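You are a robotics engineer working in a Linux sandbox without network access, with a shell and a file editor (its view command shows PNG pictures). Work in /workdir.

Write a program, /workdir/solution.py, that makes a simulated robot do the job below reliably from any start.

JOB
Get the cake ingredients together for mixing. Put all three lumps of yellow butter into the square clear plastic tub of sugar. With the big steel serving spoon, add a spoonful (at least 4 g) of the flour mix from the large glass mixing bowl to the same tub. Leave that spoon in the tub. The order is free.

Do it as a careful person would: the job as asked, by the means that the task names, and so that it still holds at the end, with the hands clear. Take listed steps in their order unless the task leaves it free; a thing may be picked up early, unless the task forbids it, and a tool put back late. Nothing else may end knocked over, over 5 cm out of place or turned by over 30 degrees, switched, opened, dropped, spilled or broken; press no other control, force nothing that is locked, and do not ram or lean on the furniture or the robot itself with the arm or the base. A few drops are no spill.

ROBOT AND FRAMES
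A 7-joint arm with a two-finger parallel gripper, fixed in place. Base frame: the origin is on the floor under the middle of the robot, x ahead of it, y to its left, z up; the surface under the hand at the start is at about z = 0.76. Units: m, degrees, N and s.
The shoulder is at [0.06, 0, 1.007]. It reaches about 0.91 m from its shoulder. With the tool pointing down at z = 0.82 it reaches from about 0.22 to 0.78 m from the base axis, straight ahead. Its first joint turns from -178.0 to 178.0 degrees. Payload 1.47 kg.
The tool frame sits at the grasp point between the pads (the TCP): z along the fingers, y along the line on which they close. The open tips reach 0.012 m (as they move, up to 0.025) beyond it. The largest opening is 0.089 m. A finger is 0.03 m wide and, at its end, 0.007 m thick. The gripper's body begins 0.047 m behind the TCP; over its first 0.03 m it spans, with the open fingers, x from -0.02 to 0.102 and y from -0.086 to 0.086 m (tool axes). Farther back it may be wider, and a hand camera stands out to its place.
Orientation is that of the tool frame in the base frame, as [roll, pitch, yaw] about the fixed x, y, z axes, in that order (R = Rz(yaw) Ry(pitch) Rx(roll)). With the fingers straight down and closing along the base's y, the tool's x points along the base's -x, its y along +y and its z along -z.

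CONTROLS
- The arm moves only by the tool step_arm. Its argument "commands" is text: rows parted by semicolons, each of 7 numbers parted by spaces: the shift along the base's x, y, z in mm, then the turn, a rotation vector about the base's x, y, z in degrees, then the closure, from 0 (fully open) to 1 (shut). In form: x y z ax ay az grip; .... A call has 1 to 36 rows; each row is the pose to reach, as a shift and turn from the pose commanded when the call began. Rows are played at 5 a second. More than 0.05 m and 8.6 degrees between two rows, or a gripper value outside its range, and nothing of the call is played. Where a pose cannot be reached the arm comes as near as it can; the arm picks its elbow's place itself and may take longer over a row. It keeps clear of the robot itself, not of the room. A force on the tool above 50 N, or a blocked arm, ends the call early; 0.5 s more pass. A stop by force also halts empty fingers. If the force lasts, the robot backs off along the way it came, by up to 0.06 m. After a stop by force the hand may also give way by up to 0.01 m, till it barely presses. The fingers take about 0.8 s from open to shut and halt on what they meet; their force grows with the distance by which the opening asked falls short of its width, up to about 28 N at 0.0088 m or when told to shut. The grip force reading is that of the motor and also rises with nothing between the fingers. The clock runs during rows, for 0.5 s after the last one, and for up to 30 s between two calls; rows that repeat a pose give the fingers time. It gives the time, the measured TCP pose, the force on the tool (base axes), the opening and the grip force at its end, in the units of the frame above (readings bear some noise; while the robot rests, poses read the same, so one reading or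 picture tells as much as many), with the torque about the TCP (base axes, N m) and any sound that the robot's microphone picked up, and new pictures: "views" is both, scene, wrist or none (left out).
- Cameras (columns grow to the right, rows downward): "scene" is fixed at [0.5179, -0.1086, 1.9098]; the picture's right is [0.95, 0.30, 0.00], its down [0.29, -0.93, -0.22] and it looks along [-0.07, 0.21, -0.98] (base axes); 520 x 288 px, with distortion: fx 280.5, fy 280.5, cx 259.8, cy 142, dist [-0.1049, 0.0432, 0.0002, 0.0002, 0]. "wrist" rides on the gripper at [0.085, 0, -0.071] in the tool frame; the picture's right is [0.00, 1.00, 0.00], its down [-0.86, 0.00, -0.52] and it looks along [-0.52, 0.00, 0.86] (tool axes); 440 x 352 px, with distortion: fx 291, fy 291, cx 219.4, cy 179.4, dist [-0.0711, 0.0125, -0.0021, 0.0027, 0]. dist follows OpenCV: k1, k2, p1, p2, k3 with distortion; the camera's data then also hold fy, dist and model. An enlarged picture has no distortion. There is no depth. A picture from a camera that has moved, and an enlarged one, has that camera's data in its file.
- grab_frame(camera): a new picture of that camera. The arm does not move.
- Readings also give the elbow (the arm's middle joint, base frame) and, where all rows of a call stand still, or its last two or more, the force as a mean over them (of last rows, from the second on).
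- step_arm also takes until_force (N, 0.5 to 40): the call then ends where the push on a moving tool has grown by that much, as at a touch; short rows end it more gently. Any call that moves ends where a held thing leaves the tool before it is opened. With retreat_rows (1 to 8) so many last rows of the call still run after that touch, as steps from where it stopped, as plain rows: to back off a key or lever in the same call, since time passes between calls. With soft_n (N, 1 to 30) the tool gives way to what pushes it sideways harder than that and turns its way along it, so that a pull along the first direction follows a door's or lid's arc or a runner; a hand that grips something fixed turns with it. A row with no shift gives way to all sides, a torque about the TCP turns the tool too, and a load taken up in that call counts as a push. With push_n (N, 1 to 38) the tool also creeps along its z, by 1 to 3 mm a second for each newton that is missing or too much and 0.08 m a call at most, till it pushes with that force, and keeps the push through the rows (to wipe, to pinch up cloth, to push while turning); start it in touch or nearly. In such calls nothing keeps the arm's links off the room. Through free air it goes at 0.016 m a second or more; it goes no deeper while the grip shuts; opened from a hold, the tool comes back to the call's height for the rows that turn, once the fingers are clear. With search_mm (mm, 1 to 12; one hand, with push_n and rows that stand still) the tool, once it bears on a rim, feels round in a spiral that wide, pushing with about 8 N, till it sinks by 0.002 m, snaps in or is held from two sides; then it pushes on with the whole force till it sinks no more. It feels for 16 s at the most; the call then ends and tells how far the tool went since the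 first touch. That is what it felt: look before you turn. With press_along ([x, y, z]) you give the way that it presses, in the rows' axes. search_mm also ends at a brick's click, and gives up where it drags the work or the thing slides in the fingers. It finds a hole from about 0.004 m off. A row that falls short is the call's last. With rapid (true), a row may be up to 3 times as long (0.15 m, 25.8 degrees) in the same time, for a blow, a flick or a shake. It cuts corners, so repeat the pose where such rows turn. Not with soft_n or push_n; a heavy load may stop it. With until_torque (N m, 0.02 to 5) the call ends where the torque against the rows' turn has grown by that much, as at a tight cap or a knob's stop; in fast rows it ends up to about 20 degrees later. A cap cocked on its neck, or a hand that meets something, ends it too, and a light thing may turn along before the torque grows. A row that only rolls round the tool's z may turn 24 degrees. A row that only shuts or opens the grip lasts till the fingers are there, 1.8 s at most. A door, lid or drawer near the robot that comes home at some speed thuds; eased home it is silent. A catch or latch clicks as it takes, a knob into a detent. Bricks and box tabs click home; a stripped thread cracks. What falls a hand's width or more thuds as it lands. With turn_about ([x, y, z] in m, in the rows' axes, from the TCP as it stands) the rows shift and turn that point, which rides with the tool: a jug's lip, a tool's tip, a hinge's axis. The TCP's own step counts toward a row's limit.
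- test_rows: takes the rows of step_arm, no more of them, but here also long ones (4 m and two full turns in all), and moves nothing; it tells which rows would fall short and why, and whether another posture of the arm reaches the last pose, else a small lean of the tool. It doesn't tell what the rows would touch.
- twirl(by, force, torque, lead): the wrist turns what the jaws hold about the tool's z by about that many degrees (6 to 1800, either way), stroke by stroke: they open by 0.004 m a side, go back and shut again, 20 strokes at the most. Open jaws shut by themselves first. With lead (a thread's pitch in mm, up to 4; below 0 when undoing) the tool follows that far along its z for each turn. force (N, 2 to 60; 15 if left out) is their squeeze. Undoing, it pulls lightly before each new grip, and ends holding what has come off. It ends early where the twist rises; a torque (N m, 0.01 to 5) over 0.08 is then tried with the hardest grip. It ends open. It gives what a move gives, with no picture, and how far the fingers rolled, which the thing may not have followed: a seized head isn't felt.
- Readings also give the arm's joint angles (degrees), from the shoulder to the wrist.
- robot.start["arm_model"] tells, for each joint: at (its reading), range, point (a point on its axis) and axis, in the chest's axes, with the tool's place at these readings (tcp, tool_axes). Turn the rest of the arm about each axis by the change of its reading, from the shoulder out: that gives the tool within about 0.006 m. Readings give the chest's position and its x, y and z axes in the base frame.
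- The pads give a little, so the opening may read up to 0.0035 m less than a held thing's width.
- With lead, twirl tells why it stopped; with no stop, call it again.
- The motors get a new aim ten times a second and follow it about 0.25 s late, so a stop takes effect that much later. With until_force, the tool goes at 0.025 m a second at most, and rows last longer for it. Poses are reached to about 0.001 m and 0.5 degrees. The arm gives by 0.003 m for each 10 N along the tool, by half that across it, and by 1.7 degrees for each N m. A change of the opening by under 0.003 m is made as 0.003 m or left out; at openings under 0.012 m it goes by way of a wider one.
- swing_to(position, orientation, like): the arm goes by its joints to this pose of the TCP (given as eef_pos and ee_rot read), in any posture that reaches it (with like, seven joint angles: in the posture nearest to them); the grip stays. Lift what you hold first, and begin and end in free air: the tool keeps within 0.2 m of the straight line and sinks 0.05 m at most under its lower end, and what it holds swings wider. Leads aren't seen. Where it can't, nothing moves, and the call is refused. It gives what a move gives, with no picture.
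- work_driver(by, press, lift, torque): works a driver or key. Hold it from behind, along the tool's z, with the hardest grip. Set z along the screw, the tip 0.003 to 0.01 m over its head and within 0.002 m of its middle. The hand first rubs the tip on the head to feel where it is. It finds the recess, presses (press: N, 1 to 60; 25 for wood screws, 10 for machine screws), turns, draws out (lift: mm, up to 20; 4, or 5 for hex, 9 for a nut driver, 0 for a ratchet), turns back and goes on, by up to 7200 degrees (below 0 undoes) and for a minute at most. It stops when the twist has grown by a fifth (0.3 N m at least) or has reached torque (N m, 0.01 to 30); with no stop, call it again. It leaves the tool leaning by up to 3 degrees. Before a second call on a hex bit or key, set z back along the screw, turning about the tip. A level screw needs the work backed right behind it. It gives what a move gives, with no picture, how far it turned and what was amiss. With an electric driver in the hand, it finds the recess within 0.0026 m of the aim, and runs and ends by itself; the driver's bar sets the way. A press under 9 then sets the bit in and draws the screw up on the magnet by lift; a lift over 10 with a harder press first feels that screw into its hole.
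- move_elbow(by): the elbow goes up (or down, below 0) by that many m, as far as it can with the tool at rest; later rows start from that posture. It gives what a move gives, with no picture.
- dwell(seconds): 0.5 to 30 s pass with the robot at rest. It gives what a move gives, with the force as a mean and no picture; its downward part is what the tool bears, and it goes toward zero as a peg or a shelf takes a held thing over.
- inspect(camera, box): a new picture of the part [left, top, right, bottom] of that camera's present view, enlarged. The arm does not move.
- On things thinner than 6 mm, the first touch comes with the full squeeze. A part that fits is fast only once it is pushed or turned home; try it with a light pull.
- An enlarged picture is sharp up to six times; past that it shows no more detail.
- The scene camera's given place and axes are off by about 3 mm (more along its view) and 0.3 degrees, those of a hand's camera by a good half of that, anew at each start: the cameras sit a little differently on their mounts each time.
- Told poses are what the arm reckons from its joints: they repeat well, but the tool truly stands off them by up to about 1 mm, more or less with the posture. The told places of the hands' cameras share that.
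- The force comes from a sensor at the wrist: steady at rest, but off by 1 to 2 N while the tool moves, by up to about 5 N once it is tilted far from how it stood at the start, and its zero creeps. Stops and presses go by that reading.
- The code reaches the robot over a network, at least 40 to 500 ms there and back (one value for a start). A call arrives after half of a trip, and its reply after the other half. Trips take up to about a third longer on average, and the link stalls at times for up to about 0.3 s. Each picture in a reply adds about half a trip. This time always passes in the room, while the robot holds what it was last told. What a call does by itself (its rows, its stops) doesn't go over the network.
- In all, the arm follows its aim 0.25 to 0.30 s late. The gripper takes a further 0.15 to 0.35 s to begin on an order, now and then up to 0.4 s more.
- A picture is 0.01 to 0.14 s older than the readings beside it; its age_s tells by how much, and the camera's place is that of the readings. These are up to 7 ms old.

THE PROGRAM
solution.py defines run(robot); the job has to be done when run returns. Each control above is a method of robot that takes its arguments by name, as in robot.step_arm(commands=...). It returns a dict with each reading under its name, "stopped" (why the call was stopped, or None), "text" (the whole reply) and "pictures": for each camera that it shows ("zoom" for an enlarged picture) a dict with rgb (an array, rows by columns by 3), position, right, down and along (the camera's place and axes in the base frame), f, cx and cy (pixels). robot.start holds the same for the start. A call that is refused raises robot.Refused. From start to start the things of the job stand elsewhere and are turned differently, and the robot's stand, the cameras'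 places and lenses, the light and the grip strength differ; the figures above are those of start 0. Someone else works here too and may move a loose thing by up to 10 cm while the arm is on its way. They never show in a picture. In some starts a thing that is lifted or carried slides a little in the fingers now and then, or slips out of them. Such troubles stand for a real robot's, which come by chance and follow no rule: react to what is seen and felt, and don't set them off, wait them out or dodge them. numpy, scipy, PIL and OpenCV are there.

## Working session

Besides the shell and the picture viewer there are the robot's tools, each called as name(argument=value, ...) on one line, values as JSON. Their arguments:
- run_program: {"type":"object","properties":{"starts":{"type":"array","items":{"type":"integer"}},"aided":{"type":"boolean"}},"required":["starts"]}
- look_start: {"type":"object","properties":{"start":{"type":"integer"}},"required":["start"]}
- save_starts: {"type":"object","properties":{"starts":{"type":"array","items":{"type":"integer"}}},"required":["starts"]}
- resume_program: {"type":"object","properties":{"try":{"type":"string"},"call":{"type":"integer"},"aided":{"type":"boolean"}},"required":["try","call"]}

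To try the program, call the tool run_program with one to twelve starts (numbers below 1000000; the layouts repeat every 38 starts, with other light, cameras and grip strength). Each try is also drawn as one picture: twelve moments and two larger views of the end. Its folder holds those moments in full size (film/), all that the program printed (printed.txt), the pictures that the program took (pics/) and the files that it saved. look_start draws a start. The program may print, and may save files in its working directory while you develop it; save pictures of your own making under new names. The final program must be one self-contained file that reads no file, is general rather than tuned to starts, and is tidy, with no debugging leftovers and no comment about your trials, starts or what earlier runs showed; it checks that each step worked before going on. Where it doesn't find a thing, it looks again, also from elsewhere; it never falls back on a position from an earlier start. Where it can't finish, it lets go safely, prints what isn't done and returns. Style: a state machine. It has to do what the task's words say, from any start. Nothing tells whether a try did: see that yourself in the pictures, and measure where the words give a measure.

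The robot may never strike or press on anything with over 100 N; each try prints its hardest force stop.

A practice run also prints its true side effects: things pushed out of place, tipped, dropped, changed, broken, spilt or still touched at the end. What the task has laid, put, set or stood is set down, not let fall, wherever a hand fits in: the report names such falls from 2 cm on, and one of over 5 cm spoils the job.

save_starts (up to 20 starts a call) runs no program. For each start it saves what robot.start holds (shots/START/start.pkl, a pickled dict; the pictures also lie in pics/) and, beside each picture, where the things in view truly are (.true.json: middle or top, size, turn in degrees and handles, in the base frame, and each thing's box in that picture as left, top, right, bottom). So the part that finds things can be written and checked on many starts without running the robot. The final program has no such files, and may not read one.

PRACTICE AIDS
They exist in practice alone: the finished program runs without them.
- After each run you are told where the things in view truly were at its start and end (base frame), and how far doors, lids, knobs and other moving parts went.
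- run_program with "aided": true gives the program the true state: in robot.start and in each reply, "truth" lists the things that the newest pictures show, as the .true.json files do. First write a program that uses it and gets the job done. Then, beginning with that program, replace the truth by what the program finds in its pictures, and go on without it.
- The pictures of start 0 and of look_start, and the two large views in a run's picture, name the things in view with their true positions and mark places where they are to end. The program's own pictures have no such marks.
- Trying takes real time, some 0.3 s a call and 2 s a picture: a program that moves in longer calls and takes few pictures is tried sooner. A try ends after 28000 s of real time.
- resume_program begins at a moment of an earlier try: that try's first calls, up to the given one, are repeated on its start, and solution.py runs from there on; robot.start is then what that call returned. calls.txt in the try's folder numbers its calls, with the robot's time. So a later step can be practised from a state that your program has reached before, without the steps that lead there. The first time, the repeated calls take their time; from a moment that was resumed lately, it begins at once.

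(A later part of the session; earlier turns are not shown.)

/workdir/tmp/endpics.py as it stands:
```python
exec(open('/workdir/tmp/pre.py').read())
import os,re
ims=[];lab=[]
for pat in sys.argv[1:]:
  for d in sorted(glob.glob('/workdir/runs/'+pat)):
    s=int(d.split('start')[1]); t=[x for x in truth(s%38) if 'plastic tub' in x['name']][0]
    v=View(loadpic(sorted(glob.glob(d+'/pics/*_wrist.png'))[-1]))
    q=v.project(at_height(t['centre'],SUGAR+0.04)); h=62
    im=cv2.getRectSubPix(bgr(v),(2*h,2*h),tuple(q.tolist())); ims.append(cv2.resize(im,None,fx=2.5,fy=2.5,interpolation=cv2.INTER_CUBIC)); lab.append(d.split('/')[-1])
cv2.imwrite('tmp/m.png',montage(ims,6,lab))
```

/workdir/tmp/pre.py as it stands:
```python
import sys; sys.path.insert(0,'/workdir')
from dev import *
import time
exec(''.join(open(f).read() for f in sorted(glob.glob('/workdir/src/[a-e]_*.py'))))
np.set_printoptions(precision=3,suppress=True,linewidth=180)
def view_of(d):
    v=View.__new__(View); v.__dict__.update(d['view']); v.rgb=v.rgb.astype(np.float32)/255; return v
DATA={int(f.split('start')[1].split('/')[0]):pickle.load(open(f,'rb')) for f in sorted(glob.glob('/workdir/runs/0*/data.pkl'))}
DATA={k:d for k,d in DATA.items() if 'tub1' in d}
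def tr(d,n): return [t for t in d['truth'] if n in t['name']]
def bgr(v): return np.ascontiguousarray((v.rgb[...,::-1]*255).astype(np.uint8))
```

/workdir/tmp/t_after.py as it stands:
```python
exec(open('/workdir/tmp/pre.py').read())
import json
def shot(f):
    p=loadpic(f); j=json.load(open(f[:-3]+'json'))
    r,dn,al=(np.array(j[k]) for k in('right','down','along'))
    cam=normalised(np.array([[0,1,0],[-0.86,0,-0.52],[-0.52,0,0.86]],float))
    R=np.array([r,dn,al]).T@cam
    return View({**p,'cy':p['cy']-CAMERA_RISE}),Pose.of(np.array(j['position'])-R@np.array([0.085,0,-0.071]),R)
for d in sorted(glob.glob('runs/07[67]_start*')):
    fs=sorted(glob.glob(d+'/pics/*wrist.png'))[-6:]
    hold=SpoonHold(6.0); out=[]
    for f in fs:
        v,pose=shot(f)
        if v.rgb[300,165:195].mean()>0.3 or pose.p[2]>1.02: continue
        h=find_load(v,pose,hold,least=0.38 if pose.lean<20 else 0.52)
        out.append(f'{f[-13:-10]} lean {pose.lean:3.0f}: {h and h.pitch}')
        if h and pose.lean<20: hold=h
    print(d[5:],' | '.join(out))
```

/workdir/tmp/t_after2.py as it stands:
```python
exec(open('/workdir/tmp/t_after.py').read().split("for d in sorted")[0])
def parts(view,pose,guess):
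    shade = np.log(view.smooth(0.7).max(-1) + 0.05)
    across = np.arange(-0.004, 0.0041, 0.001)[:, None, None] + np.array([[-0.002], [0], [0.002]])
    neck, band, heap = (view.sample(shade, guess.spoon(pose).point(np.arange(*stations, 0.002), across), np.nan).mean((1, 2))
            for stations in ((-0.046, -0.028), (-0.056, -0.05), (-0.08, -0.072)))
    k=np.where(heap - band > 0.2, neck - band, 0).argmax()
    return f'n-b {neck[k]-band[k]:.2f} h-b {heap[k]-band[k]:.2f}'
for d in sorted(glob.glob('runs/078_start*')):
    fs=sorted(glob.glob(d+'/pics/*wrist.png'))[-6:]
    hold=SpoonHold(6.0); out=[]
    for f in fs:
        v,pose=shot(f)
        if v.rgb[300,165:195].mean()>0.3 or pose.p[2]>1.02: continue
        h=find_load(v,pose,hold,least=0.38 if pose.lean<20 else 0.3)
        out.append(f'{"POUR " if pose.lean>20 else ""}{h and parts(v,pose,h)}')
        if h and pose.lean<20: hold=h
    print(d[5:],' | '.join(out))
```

View /workdir/tmp/m.png

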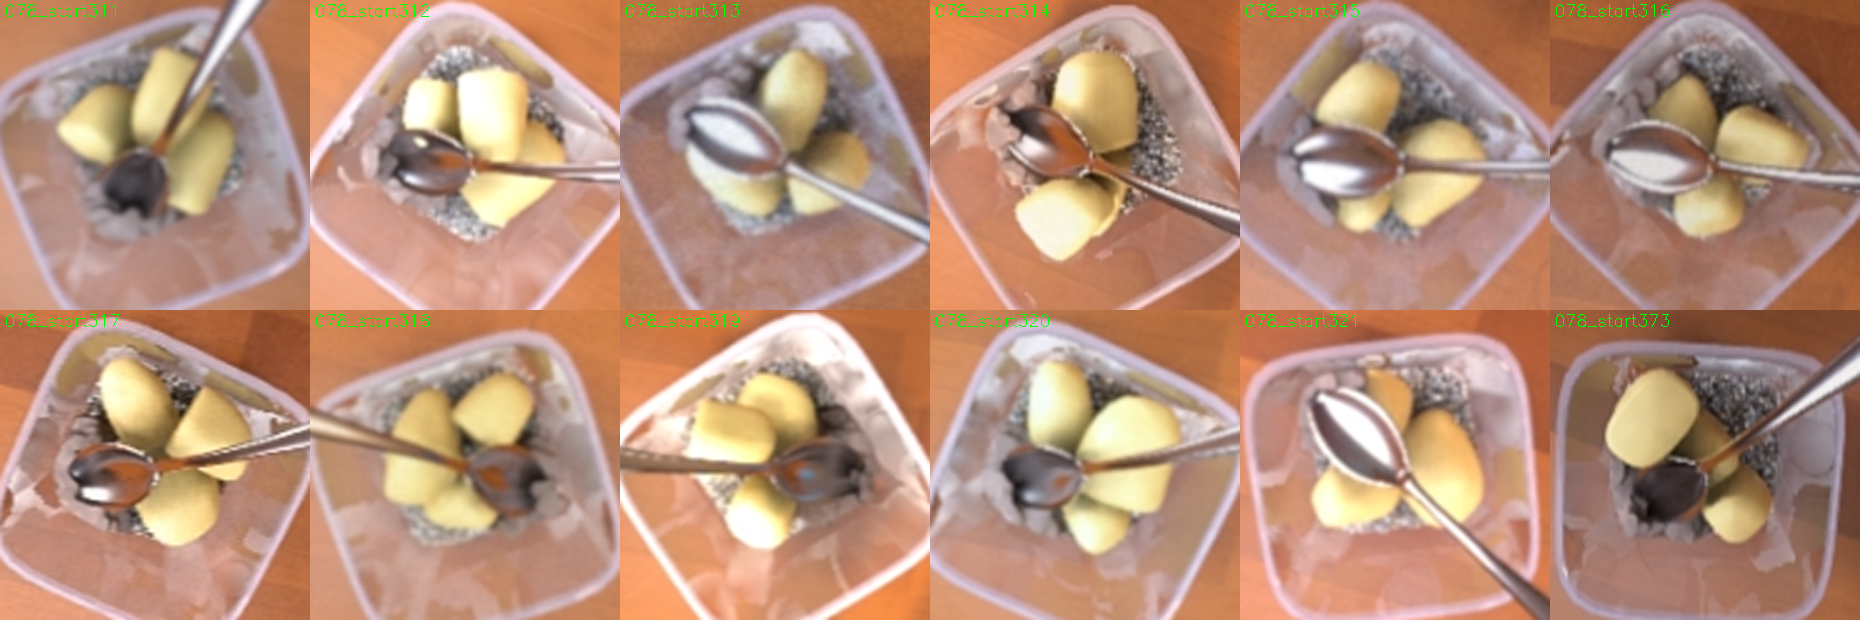

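View /workdir/runs/078_start321/film.png

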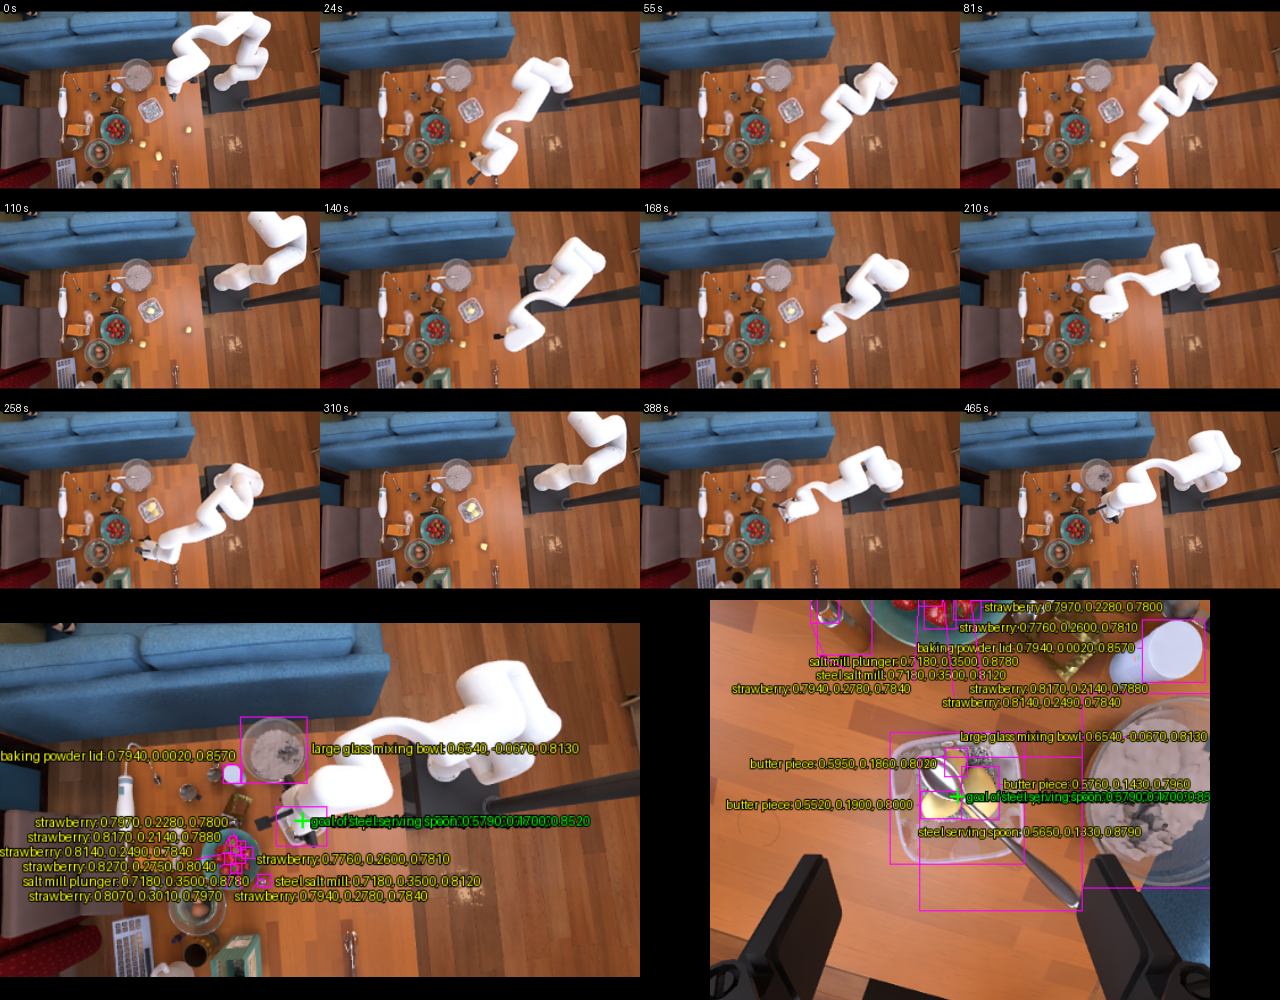

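run_program(starts=[322,323,324,325,326,327,328,329,330,331,332,334])

```text
start 322: the program ran to its end; ended at 372 s after 200 calls; force stops 0; side effects: none; picture: runs/079_start322/film.png
truly, at the start (base frame, m): butter piece middle [0.357, 0.042, 0.784], turned -126.0 degrees; clear plastic tub middle [0.59, 0.122, 0.831], turned -90.0 degrees; butter piece middle [0.424, 0.386, 0.789], turned 132.0 degrees; butter piece middle [0.619, 0.433, 0.782], turned 34.0 degrees; steel serving spoon middle [0.702, -0.11, 0.833], turned -173.0 degrees; large glass mixing bowl middle [0.654, -0.117, 0.813], turned -90.0 degrees; salt mill plunger middle [0.718, 0.3, 0.878], slid to -0.0 (shut 0.0, open 0.016); baking powder lid middle [0.794, -0.048, 0.857], turned -105.0 degrees
truly, at the end (base frame, m): butter piece middle [0.607, 0.097, 0.801], turned -141.0 degrees; clear plastic tub middle [0.59, 0.122, 0.831], turned -90.0 degrees; butter piece middle [0.614, 0.143, 0.802], turned 168.0 degrees; butter piece middle [0.569, 0.132, 0.794], turned 11.0 degrees; steel serving spoon middle [0.613, 0.145, 0.866], turned -137.0 degrees; large glass mixing bowl middle [0.654, -0.117, 0.813], turned -90.0 degrees; salt mill plunger middle [0.718, 0.3, 0.878], slid to -0.0 (shut 0.0, open 0.016); baking powder lid middle [0.794, -0.048, 0.857], turned -105.0 degrees; steel salt mill middle [0.718, 0.3, 0.812], turned -90.0 degrees; strawberry middle [0.776, 0.21, 0.781], turned 8.0 degrees; strawberry middle [0.797, 0.178, 0.78], turned -134.0 degrees; strawberry middle [0.817, 0.164, 0.788], turned -168.0 degrees; strawberry middle [0.794, 0.228, 0.784], turned 71.0 degrees; strawberry middle [0.807, 0.251, 0.797], turned -40.0 degrees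; strawberry middle [0.814, 0.199, 0.784], turned -62.0 degrees; strawberry middle [0.827, 0.225, 0.804], turned 44.0 degrees
truly, parts that move: salt mill plunger slides from 0 (shut) to 16 (open) mm: -0 at the start, -0 to -0 on the way, -0 at the end; kitchen scale tare button slides from 0 (shut) to 2 (open) mm: -0 at the start, -0 to -0 on the way, -0 at the end
Done: the butter, a spoonful of flour and the spoon are in the tub.

start 323: the program ran to its end; ended at 410 s after 188 calls; force stops 0; side effects: none; picture: runs/079_start323/film.png
truly, at the start (base frame, m): butter piece middle [0.47, 0.259, 0.784], turned -96.0 degrees; clear plastic tub middle [0.44, 0.105, 0.831], turned -158.0 degrees; butter piece middle [0.318, 0.363, 0.789], turned 129.0 degrees; butter piece middle [0.6, 0.091, 0.782], turned 120.0 degrees; steel serving spoon middle [0.702, -0.11, 0.833], turned -173.0 degrees; large glass mixing bowl middle [0.654, -0.117, 0.813], turned -90.0 degrees
truly, at the end (base frame, m): butter piece middle [0.429, 0.072, 0.793], turned 154.0 degrees; clear plastic tub middle [0.441, 0.105, 0.831], turned -158.0 degrees; butter piece middle [0.469, 0.095, 0.807], turned 56.0 degrees; butter piece middle [0.425, 0.125, 0.796], turned 59.0 degrees; steel serving spoon middle [0.425, 0.076, 0.869], turned 64.0 degrees; large glass mixing bowl middle [0.654, -0.117, 0.813], turned -90.0 degrees; salt mill plunger middle [0.718, 0.301, 0.878], slid to -0.0 (shut 0.0, open 0.016)
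truly, parts that move: salt mill plunger slides from 0 (shut) to 16 (open) mm: -0 at the start, -0 to -0 on the way, -0 at the end
Done: the butter, a spoonful of flour and the spoon are in the tub.

start 324: the program ran to its end; ended at 462 s after 223 calls; force stops 0; side effects: none; picture: runs/079_start324/film.png
truly, at the start (base frame, m): butter piece middle [0.283, 0.268, 0.784], turned 93.0 degrees; clear plastic tub middle [0.478, 0.186, 0.831], turned -76.0 degrees; butter piece middle [0.422, 0.44, 0.789], turned 33.0 degrees; butter piece middle [0.65, 0.421, 0.782], turned -106.0 degrees; steel serving spoon middle [0.702, -0.01, 0.833], turned -173.0 degrees; large glass mixing bowl middle [0.654, -0.017, 0.813], turned -90.0 degrees
truly, at the end (base frame, m): butter piece middle [0.452, 0.165, 0.792], turned 115.0 degrees; clear plastic tub middle [0.478, 0.186, 0.831], turned -76.0 degrees; butter piece middle [0.484, 0.207, 0.797], turned -124.0 degrees; butter piece middle [0.507, 0.162, 0.798], turned 21.0 degrees; steel serving spoon middle [0.508, 0.166, 0.872], turned 148.0 degrees; large glass mixing bowl middle [0.654, -0.017, 0.813], turned -90.0 degrees; baking powder lid middle [0.794, 0.052, 0.857], turned -105.0 degrees; steel salt mill middle [0.718, 0.4, 0.812], turned -90.0 degrees
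truly, parts that move: salt mill plunger slides from 0 (shut) to 16 (open) mm: -0 at the start, -0 to -0 on the way, -0 at the end
grip_lump: the lump is no longer where it was seen
Done: the butter, a spoonful of flour and the spoon are in the tub.

start 325: the program ran to its end; ended at 356 s after 189 calls; force stops 0; side effects: none; picture: runs/079_start325/film.png
truly, at the start (base frame, m): butter piece middle [0.37, 0.245, 0.784], turned -41.0 degrees; clear plastic tub middle [0.534, 0.093, 0.831], turned 81.0 degrees; butter piece middle [0.622, 0.308, 0.789], turned -146.0 degrees; butter piece middle [0.601, 0.215, 0.782], turned -129.0 degrees; steel serving spoon middle [0.752, -0.11, 0.833], turned -173.0 degrees; large glass mixing bowl middle [0.704, -0.117, 0.813], turned -90.0 degrees
truly, at the end (base frame, m): butter piece middle [0.566, 0.091, 0.814], turned -100.0 degrees; clear plastic tub middle [0.534, 0.093, 0.831], turned 81.0 degrees; butter piece middle [0.547, 0.115, 0.793], turned -135.0 degrees; butter piece middle [0.535, 0.067, 0.795], turned 138.0 degrees; steel serving spoon middle [0.562, 0.113, 0.87], turned -146.0 degrees; large glass mixing bowl middle [0.704, -0.117, 0.813], turned -90.0 degrees; salt mill plunger middle [0.768, 0.301, 0.878], slid to -0.0 (shut 0.0, open 0.016); baking powder lid middle [0.844, -0.048, 0.857], turned -105.0 degrees; steel salt mill middle [0.768, 0.301, 0.812], turned -90.0 degrees
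truly, parts that move: salt mill plunger slides from 0 (shut) to 16 (open) mm: -0 at the start, -0 to -0 on the way, -0 at the end
Done: the butter, a spoonful of flour and the spoon are in the tub.

start 326: the program ran to its end; ended at 419 s after 205 calls; force stops 0; side effects: none; picture: runs/079_start326/film.png
truly, at the start (base frame, m): butter piece middle [0.673, 0.06, 0.784], turned 131.0 degrees; clear plastic tub middle [0.541, -0.009, 0.831], turned -7.0 degrees; butter piece middle [0.277, 0.234, 0.789], turned 139.0 degrees; butter piece middle [0.707, 0.339, 0.782], turned 119.0 degrees; steel serving spoon middle [0.702, -0.26, 0.833], turned -173.0 degrees; large glass mixing bowl middle [0.654, -0.267, 0.813], turned -90.0 degrees
truly, at the end (base frame, m): butter piece middle [0.506, -0.02, 0.811], turned 20.0 degrees; clear plastic tub middle [0.541, -0.009, 0.831], turned -7.0 degrees; butter piece middle [0.528, -0.003, 0.787], turned 51.0 degrees; butter piece middle [0.559, -0.032, 0.797], turned -133.0 degrees; steel serving spoon middle [0.516, -0.03, 0.867], turned 39.0 degrees; large glass mixing bowl middle [0.654, -0.267, 0.813], turned -90.0 degrees; salt mill plunger middle [0.718, 0.15, 0.878], slid to -0.0 (shut 0.0, open 0.016); steel salt mill middle [0.718, 0.15, 0.812], turned -90.0 degrees; baking powder lid middle [0.794, -0.198, 0.857], turned -105.0 degrees; strawberry middle [0.776, 0.06, 0.781], turned 8.0 degrees; strawberry middle [0.797, 0.028, 0.78], turned -134.0 degrees; strawberry middle [0.794, 0.078, 0.784], turned 71.0 degrees; strawberry middle [0.78, 0.104, 0.781], turned 33.0 degrees; strawberry middle [0.817, 0.014, 0.788], turned -168.0 degrees; strawberry middle [0.806,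 0.101, 0.797], turned -40.0 degrees; strawberry middle [0.814, 0.049, 0.784], turned -62.0 degrees
truly, parts that move: salt mill plunger slides from 0 (shut) to 16 (open) mm: -0 at the start, -0 to -0 on the way, -0 at the end
Done: the butter, a spoonful of flour and the spoon are in the tub.

start 327: the program ran to its end; ended at 416 s after 184 calls; force stops 0; side effects: none; picture: runs/079_start327/film.png
truly, at the start (base frame, m): butter piece middle [0.543, 0.556, 0.784], turned -29.0 degrees; clear plastic tub middle [0.584, 0.232, 0.831], turned -60.0 degrees; butter piece middle [0.396, 0.499, 0.789], turned 174.0 degrees; butter piece middle [0.474, 0.513, 0.782], turned 125.0 degrees; steel serving spoon middle [0.702, -0.01, 0.833], turned -173.0 degrees; large glass mixing bowl middle [0.654, -0.017, 0.813], turned -90.0 degrees
truly, at the end (base frame, m): butter piece middle [0.567, 0.227, 0.793], turned -114.0 degrees; clear plastic tub middle [0.585, 0.232, 0.831], turned -61.0 degrees; butter piece middle [0.587, 0.267, 0.802], turned 138.0 degrees; butter piece middle [0.618, 0.224, 0.795], turned -56.0 degrees; steel serving spoon middle [0.594, 0.264, 0.868], turned -106.0 degrees; large glass mixing bowl middle [0.654, -0.017, 0.813], turned -90.0 degrees; salt mill plunger middle [0.718, 0.4, 0.878], slid to -0.0 (shut 0.0, open 0.016); steel salt mill middle [0.718, 0.4, 0.812], turned -90.0 degrees; baking powder lid middle [0.794, 0.052, 0.857], turned -105.0 degrees; strawberry middle [0.776, 0.31, 0.781], turned 8.0 degrees; strawberry middle [0.797, 0.278, 0.78], turned -134.0 degrees; strawberry middle [0.817, 0.264, 0.788], turned -168.0 degrees; strawberry middle [0.794, 0.328, 0.784], turned 71.0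 degrees; strawberry middle [0.807, 0.351, 0.797], turned -40.0 degrees; strawberry middle [0.78, 0.354, 0.781], turned 33.0 degrees; strawberry middle [0.827, 0.325, 0.804], turned 44.0 degrees
truly, parts that move: salt mill plunger slides from 0 (shut) to 16 (open) mm: -0 at the start, -0 to -0 on the way, -0 at the end
Done: the butter, a spoonful of flour and the spoon are in the tub.

start 328: the program ran to its end; ended at 412 s after 181 calls; force stops 0; side effects: none; picture: runs/079_start328/film.png
truly, at the start (base frame, m): butter piece middle [0.341, 0.056, 0.784], turned -122.0 degrees; clear plastic tub middle [0.595, 0.137, 0.831], turned 166.0 degrees; butter piece middle [0.467, 0.323, 0.789], turned 178.0 degrees; butter piece middle [0.448, 0.14, 0.782], turned 43.0 degrees; steel serving spoon middle [0.702, -0.11, 0.833], turned -173.0 degrees; large glass mixing bowl middle [0.654, -0.117, 0.813], turned -90.0 degrees; salt mill plunger middle [0.718, 0.3, 0.878], slid to -0.0 (shut 0.0, open 0.016)
truly, at the end (base frame, m): butter piece middle [0.611, 0.137, 0.788], turned -54.0 degrees; clear plastic tub middle [0.594, 0.137, 0.831], turned 166.0 degrees; butter piece middle [0.576, 0.168, 0.805], turned 137.0 degrees; butter piece middle [0.573, 0.113, 0.797], turned 15.0 degrees; steel serving spoon middle [0.576, 0.166, 0.869], turned -59.0 degrees; large glass mixing bowl middle [0.654, -0.117, 0.813], turned -90.0 degrees; salt mill plunger middle [0.718, 0.3, 0.878], slid to -0.0 (shut 0.0, open 0.016); steel salt mill middle [0.718, 0.3, 0.812], turned -90.0 degrees; baking powder lid middle [0.794, -0.048, 0.857], turned -105.0 degrees; strawberry middle [0.776, 0.21, 0.781], turned 8.0 degrees; strawberry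 middle [0.797, 0.178, 0.78], turned -134.0 degrees; strawberry middle [0.794, 0.228, 0.784], turned 71.0 degrees; strawberry middle [0.817, 0.164, 0.788], turned -168.0 degrees; strawberry middle [0.807, 0.251, 0.797], turned -40.0 degrees; strawberry middle [0.827, 0.225, 0.804], turned 44.0 degrees; strawberry middle [0.78, 0.254, 0.781], turned 33.0 degrees
truly, parts that move: salt mill plunger slides from 0 (shut) to 16 (open) mm: -0 at the start, -0 to -0 on the way, -0 at the end
Done: the butter, a spoonful of flour and the spoon are in the tub.

start 329: the program ran to its end; ended at 443 s after 200 calls; force stops 0; side effects: none; picture: runs/079_start329/film.png
truly, at the start (base frame, m): butter piece middle [0.463, 0.477, 0.784], turned -105.0 degrees; clear plastic tub middle [0.496, 0.142, 0.831], turned 95.0 degrees; butter piece middle [0.354, 0.315, 0.789], turned 144.0 degrees; butter piece middle [0.632, 0.31, 0.782], turned 132.0 degrees; steel serving spoon middle [0.702, -0.06, 0.833], turned -173.0 degrees; large glass mixing bowl middle [0.654, -0.067, 0.813], turned -90.0 degrees
truly, at the end (base frame, m): butter piece middle [0.516, 0.114, 0.79], turned 64.0 degrees; clear plastic tub middle [0.495, 0.14, 0.831], turned 96.0 degrees; butter piece middle [0.513, 0.166, 0.805], turned 164.0 degrees; butter piece middle [0.471, 0.156, 0.798], turned 139.0 degrees; steel serving spoon middle [0.516, 0.164, 0.866], turned -131.0 degrees; large glass mixing bowl middle [0.654, -0.067, 0.813], turned -90.0 degrees; salt mill plunger middle [0.718, 0.35, 0.878], slid to -0.0 (shut 0.0, open 0.016); baking powder lid middle [0.794, 0.002, 0.857], turned -105.0 degrees; steel salt mill middle [0.718, 0.35, 0.812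], turned -90.0 degrees; strawberry middle [0.776, 0.26, 0.781], turned 8.0 degrees
truly, parts that move: salt mill plunger slides from 0 (shut) to 16 (open) mm: -0 at the start, -0 to -0 on the way, -0 at the end
Done: the butter, a spoonful of flour and the spoon are in the tub.

start 330: the program ran to its end; ended at 354 s after 189 calls; force stops 0; side effects: none; picture: runs/079_start330/film.png
truly, at the start (base frame, m): butter piece middle [0.393, 0.075, 0.784], turned -79.0 degrees; clear plastic tub middle [0.597, 0.206, 0.831], turned -175.0 degrees; butter piece middle [0.499, 0.365, 0.789], turned 76.0 degrees; butter piece middle [0.588, 0.525, 0.782], turned 70.0 degrees; steel serving spoon middle [0.702, -0.06, 0.833], turned -173.0 degrees; large glass mixing bowl middle [0.654, -0.067, 0.813], turned -90.0 degrees
truly, at the end (base frame, m): butter piece middle [0.564, 0.224, 0.794], turned 37.0 degrees; clear plastic tub middle [0.597, 0.206, 0.831], turned -175.0 degrees; butter piece middle [0.61, 0.184, 0.798], turned 130.0 degrees; butter piece middle [0.605, 0.233, 0.798], turned 35.0 degrees; steel serving spoon middle [0.619, 0.233, 0.871], turned -131.0 degrees; large glass mixing bowl middle [0.654, -0.067, 0.813], turned -90.0 degrees; salt mill plunger middle [0.718, 0.351, 0.878], slid to -0.0 (shut 0.0, open 0.016); steel salt mill middle [0.718, 0.351, 0.812], turned -90.0 degrees; strawberry middle [0.776, 0.26, 0.781], turned 8.0 degrees; baking powder lid middle [0.794, 0.002, 0.857], turned -105.0 degrees; strawberry middle [0.797, 0.228, 0.78], turned -134.0 degrees; strawberry middle [0.794, 0.278, 0.784], turned 71.0 degrees; strawberry middle [0.806, 0.301, 0.797], turned -40.0 degrees; strawberry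 middle [0.78, 0.304, 0.781], turned 33.0 degrees; strawberry middle [0.827, 0.275, 0.804], turned 44.0 degrees; strawberry middle [0.817, 0.214, 0.788], turned -168.0 degrees
truly, parts that move: salt mill plunger slides from 0 (shut) to 16 (open) mm: -0 at the start, -0 to -0 on the way, -0 at the end; kitchen scale tare button slides from 0 (shut) to 2 (open) mm: -0 at the start, -0 to -0 on the way, -0 at the end
Done: the butter, a spoonful of flour and the spoon are in the tub.

start 331: the program ran to its end; ended at 419 s after 191 calls; force stops 0; side effects: none; picture: runs/079_start331/film.png
truly, at the start (base frame, m): butter piece middle [0.552, 0.388, 0.784], turned 87.0 degrees; clear plastic tub middle [0.427, 0.113, 0.831], turned 1.0 degrees; butter piece middle [0.515, 0.445, 0.789], turned 100.0 degrees; butter piece middle [0.429, 0.486, 0.782], turned -180.0 degrees; steel serving spoon middle [0.702, -0.06, 0.833], turned -173.0 degrees; large glass mixing bowl middle [0.654, -0.067, 0.813], turned -90.0 degrees
truly, at the end (base frame, m): butter piece middle [0.442, 0.087, 0.799], turned -49.0 degrees; clear plastic tub middle [0.427, 0.113, 0.831], turned 1.0 degrees; butter piece middle [0.44, 0.137, 0.804], turned 168.0 degrees; butter piece middle [0.406, 0.137, 0.799], turned 131.0 degrees; steel serving spoon middle [0.449, 0.134, 0.862], turned -135.0 degrees; large glass mixing bowl middle [0.654, -0.067, 0.813], turned -90.0 degrees; salt mill plunger middle [0.718, 0.35, 0.878], slid to -0.0 (shut 0.0, open 0.016)
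truly, parts that move: salt mill plunger slides from 0 (shut) to 16 (open) mm: -0 at the start, -0 to -0 on the way, -0 at the end
Done: the butter, a spoonful of flour and the spoon are in the tub.

start 332: the program ran to its end; ended at 461 s after 248 calls; force stops 0; side effects: none; picture: runs/079_start332/film.png
truly, at the start (base frame, m): butter piece middle [0.45, 0.432, 0.784], turned -29.0 degrees; clear plastic tub middle [0.603, 0.242, 0.831], turned -165.0 degrees; butter piece middle [0.545, 0.559, 0.789], turned 76.0 degrees; butter piece middle [0.628, 0.484, 0.782], turned -174.0 degrees; steel serving spoon middle [0.702, -0.01, 0.833], turned -173.0 degrees; large glass mixing bowl middle [0.654, -0.017, 0.813], turned -90.0 degrees; salt mill plunger middle [0.718, 0.4, 0.878], slid to -0.0 (shut 0.0, open 0.016)
truly, at the end (base frame, m): butter piece middle [0.604, 0.274, 0.825], turned 3.0 degrees; clear plastic tub middle [0.603, 0.242, 0.831], turned -165.0 degrees; butter piece middle [0.601, 0.242, 0.793], turned -30.0 degrees; butter piece middle [0.63, 0.222, 0.8], turned -30.0 degrees; steel serving spoon middle [0.618, 0.274, 0.872], turned -121.0 degrees; large glass mixing bowl middle [0.654, -0.017, 0.813], turned -90.0 degrees; salt mill plunger middle [0.718, 0.4, 0.878], slid to -0.0 (shut 0.0, open 0.016); steel salt mill middle [0.718, 0.4, 0.812], turned -90.0 degrees; baking powder lid middle [0.794, 0.052, 0.857], turned -105.0 degrees; strawberry middle [0.776, 0.31, 0.781], turned 8.0 degrees; strawberry middle [0.797, 0.278, 0.78], turned -134.0 degrees; strawberry middle [0.794, 0.328, 0.784], turned 71.0 degrees; strawberry middle [0.817, 0.264, 0.788], turned -168.0 degrees; strawberry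 middle [0.807, 0.351, 0.797], turned -40.0 degrees; strawberry middle [0.827, 0.325, 0.804], turned 44.0 degrees; strawberry middle [0.78, 0.354, 0.781], turned 33.0 degrees
truly, parts that move: salt mill plunger slides from 0 (shut) to 16 (open) mm: -0 at the start, -0 to -0 on the way, -0 at the end
grip_lump: the held thing slipped
Done: the butter, a spoonful of flour and the spoon are in the tub.

start 334: the program ran to its end; ended at 367 s after 193 calls; force stops 0; side effects: none; picture: runs/079_start334/film.png
truly, at the start (base frame, m): butter piece middle [0.541, 0.214, 0.784], turned 78.0 degrees; clear plastic tub middle [0.49, 0.051, 0.831], turned 60.0 degrees; butter piece middle [0.656, 0.136, 0.789], turned 166.0 degrees; butter piece middle [0.569, 0.456, 0.782], turned 163.0 degrees; steel serving spoon middle [0.752, -0.11, 0.833], turned -173.0 degrees; large glass mixing bowl middle [0.704, -0.117, 0.813], turned -90.0 degrees
truly, at the end (base frame, m): butter piece middle [0.461, 0.052, 0.803], turned 102.0 degrees; clear plastic tub middle [0.49, 0.051, 0.831], turned 60.0 degrees; butter piece middle [0.515, 0.06, 0.795], turned -156.0 degrees; butter piece middle [0.489, 0.017, 0.807], turned 3.0 degrees; steel serving spoon middle [0.498, 0.019, 0.869], turned 104.0 degrees; large glass mixing bowl middle [0.704, -0.117, 0.813], turned -90.0 degrees; salt mill plunger middle [0.768, 0.301, 0.878], slid to -0.0 (shut 0.0, open 0.016); baking powder lid middle [0.844, -0.048, 0.857], turned -105.0 degrees
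truly, parts that move: salt mill plunger slides from 0 (shut) to 16 (open) mm: -0 at the start, -0 to -0 on the way, -0 at the end
Done: the butter, a spoonful of flour and the spoon are in the tub.
```

```bash
cd /workdir && cmp solution.py tmp/final_078.py && cmp solution.py runs/079_start334/solution.py && echo same; python tmp/endpics.py '079*' && sed -i "s/078_start/079_start/" tmp/t_after2.py && python tmp/t_after2.py; grep -h -v "^Done" runs/07[89]_start*/printed.txt | sort | uniq -c; grep -n -i "truth\|open(\|pickle\|imwrite\|start [0-9]\|trial" solution.py
```

```text
same
079_start322 n-b 0.80 h-b 0.88 | n-b 0.58 h-b 0.87 | n-b 0.65 h-b 0.90 | POUR None
079_start323 n-b 1.28 h-b 0.87 | n-b 1.41 h-b 0.85 | n-b 1.21 h-b 0.71 | POUR None
079_start324 n-b 1.33 h-b 0.89 | n-b 1.46 h-b 0.22 | n-b 1.34 h-b 0.42 | POUR None
079_start325 n-b 1.00 h-b 1.12 | n-b 0.70 h-b 0.80 | n-b 0.72 h-b 0.73 | POUR None
079_start326 n-b 1.44 h-b 1.10 | n-b 1.38 h-b 1.55 | n-b 1.37 h-b 1.35 | POUR None
079_start327 n-b 1.11 h-b 0.95 | n-b 1.10 h-b 0.90 | n-b 1.05 h-b 0.68 | POUR None
079_start328 n-b 1.47 h-b 0.90 | n-b 1.53 h-b 1.72 | n-b 1.41 h-b 1.62 | POUR None
079_start329 n-b 0.90 h-b 0.29 | n-b 0.68 h-b 0.56 | n-b 0.66 h-b 0.51 | POUR None
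079_start330 n-b 1.39 h-b 1.13 | n-b 1.49 h-b 1.44 | n-b 1.45 h-b 1.43 | POUR None
079_start331 n-b 0.98 h-b 0.67 | n-b 0.57 h-b 0.55 | n-b 0.43 h-b 0.48 | POUR None
079_start332 n-b 0.80 h-b 0.71 | n-b 0.86 h-b 0.59 | n-b 0.91 h-b 0.50 | POUR None
079_start334 n-b 1.30 h-b 1.34 | n-b 1.18 h-b 0.81 | n-b 1.44 h-b 1.03 | POUR None
      2 carry_lump: the held thing slipped
      2 grip_lump: the held thing slipped
      6 grip_lump: the lump is no longer where it was seen
```

View /workdir/tmp/m.png

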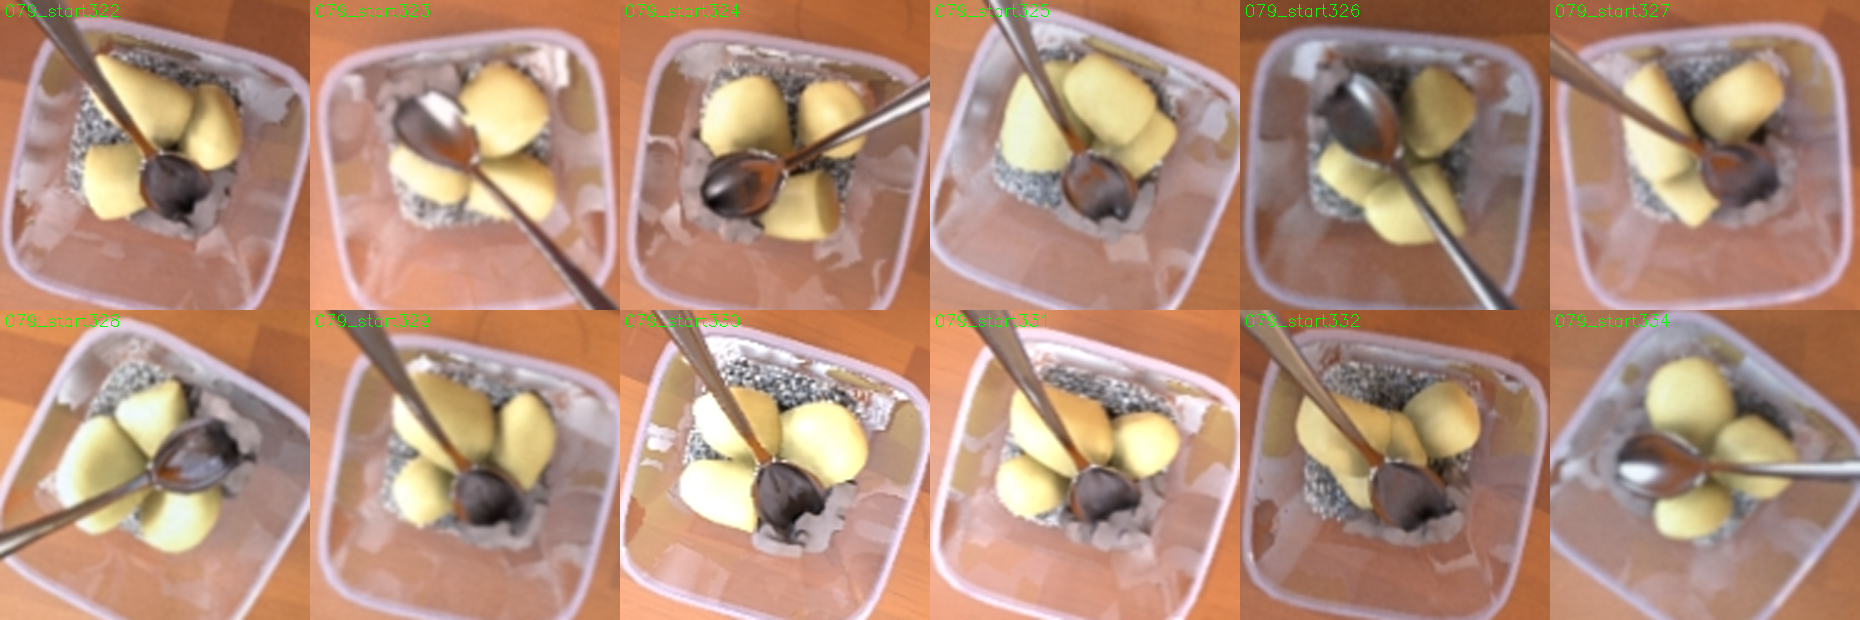

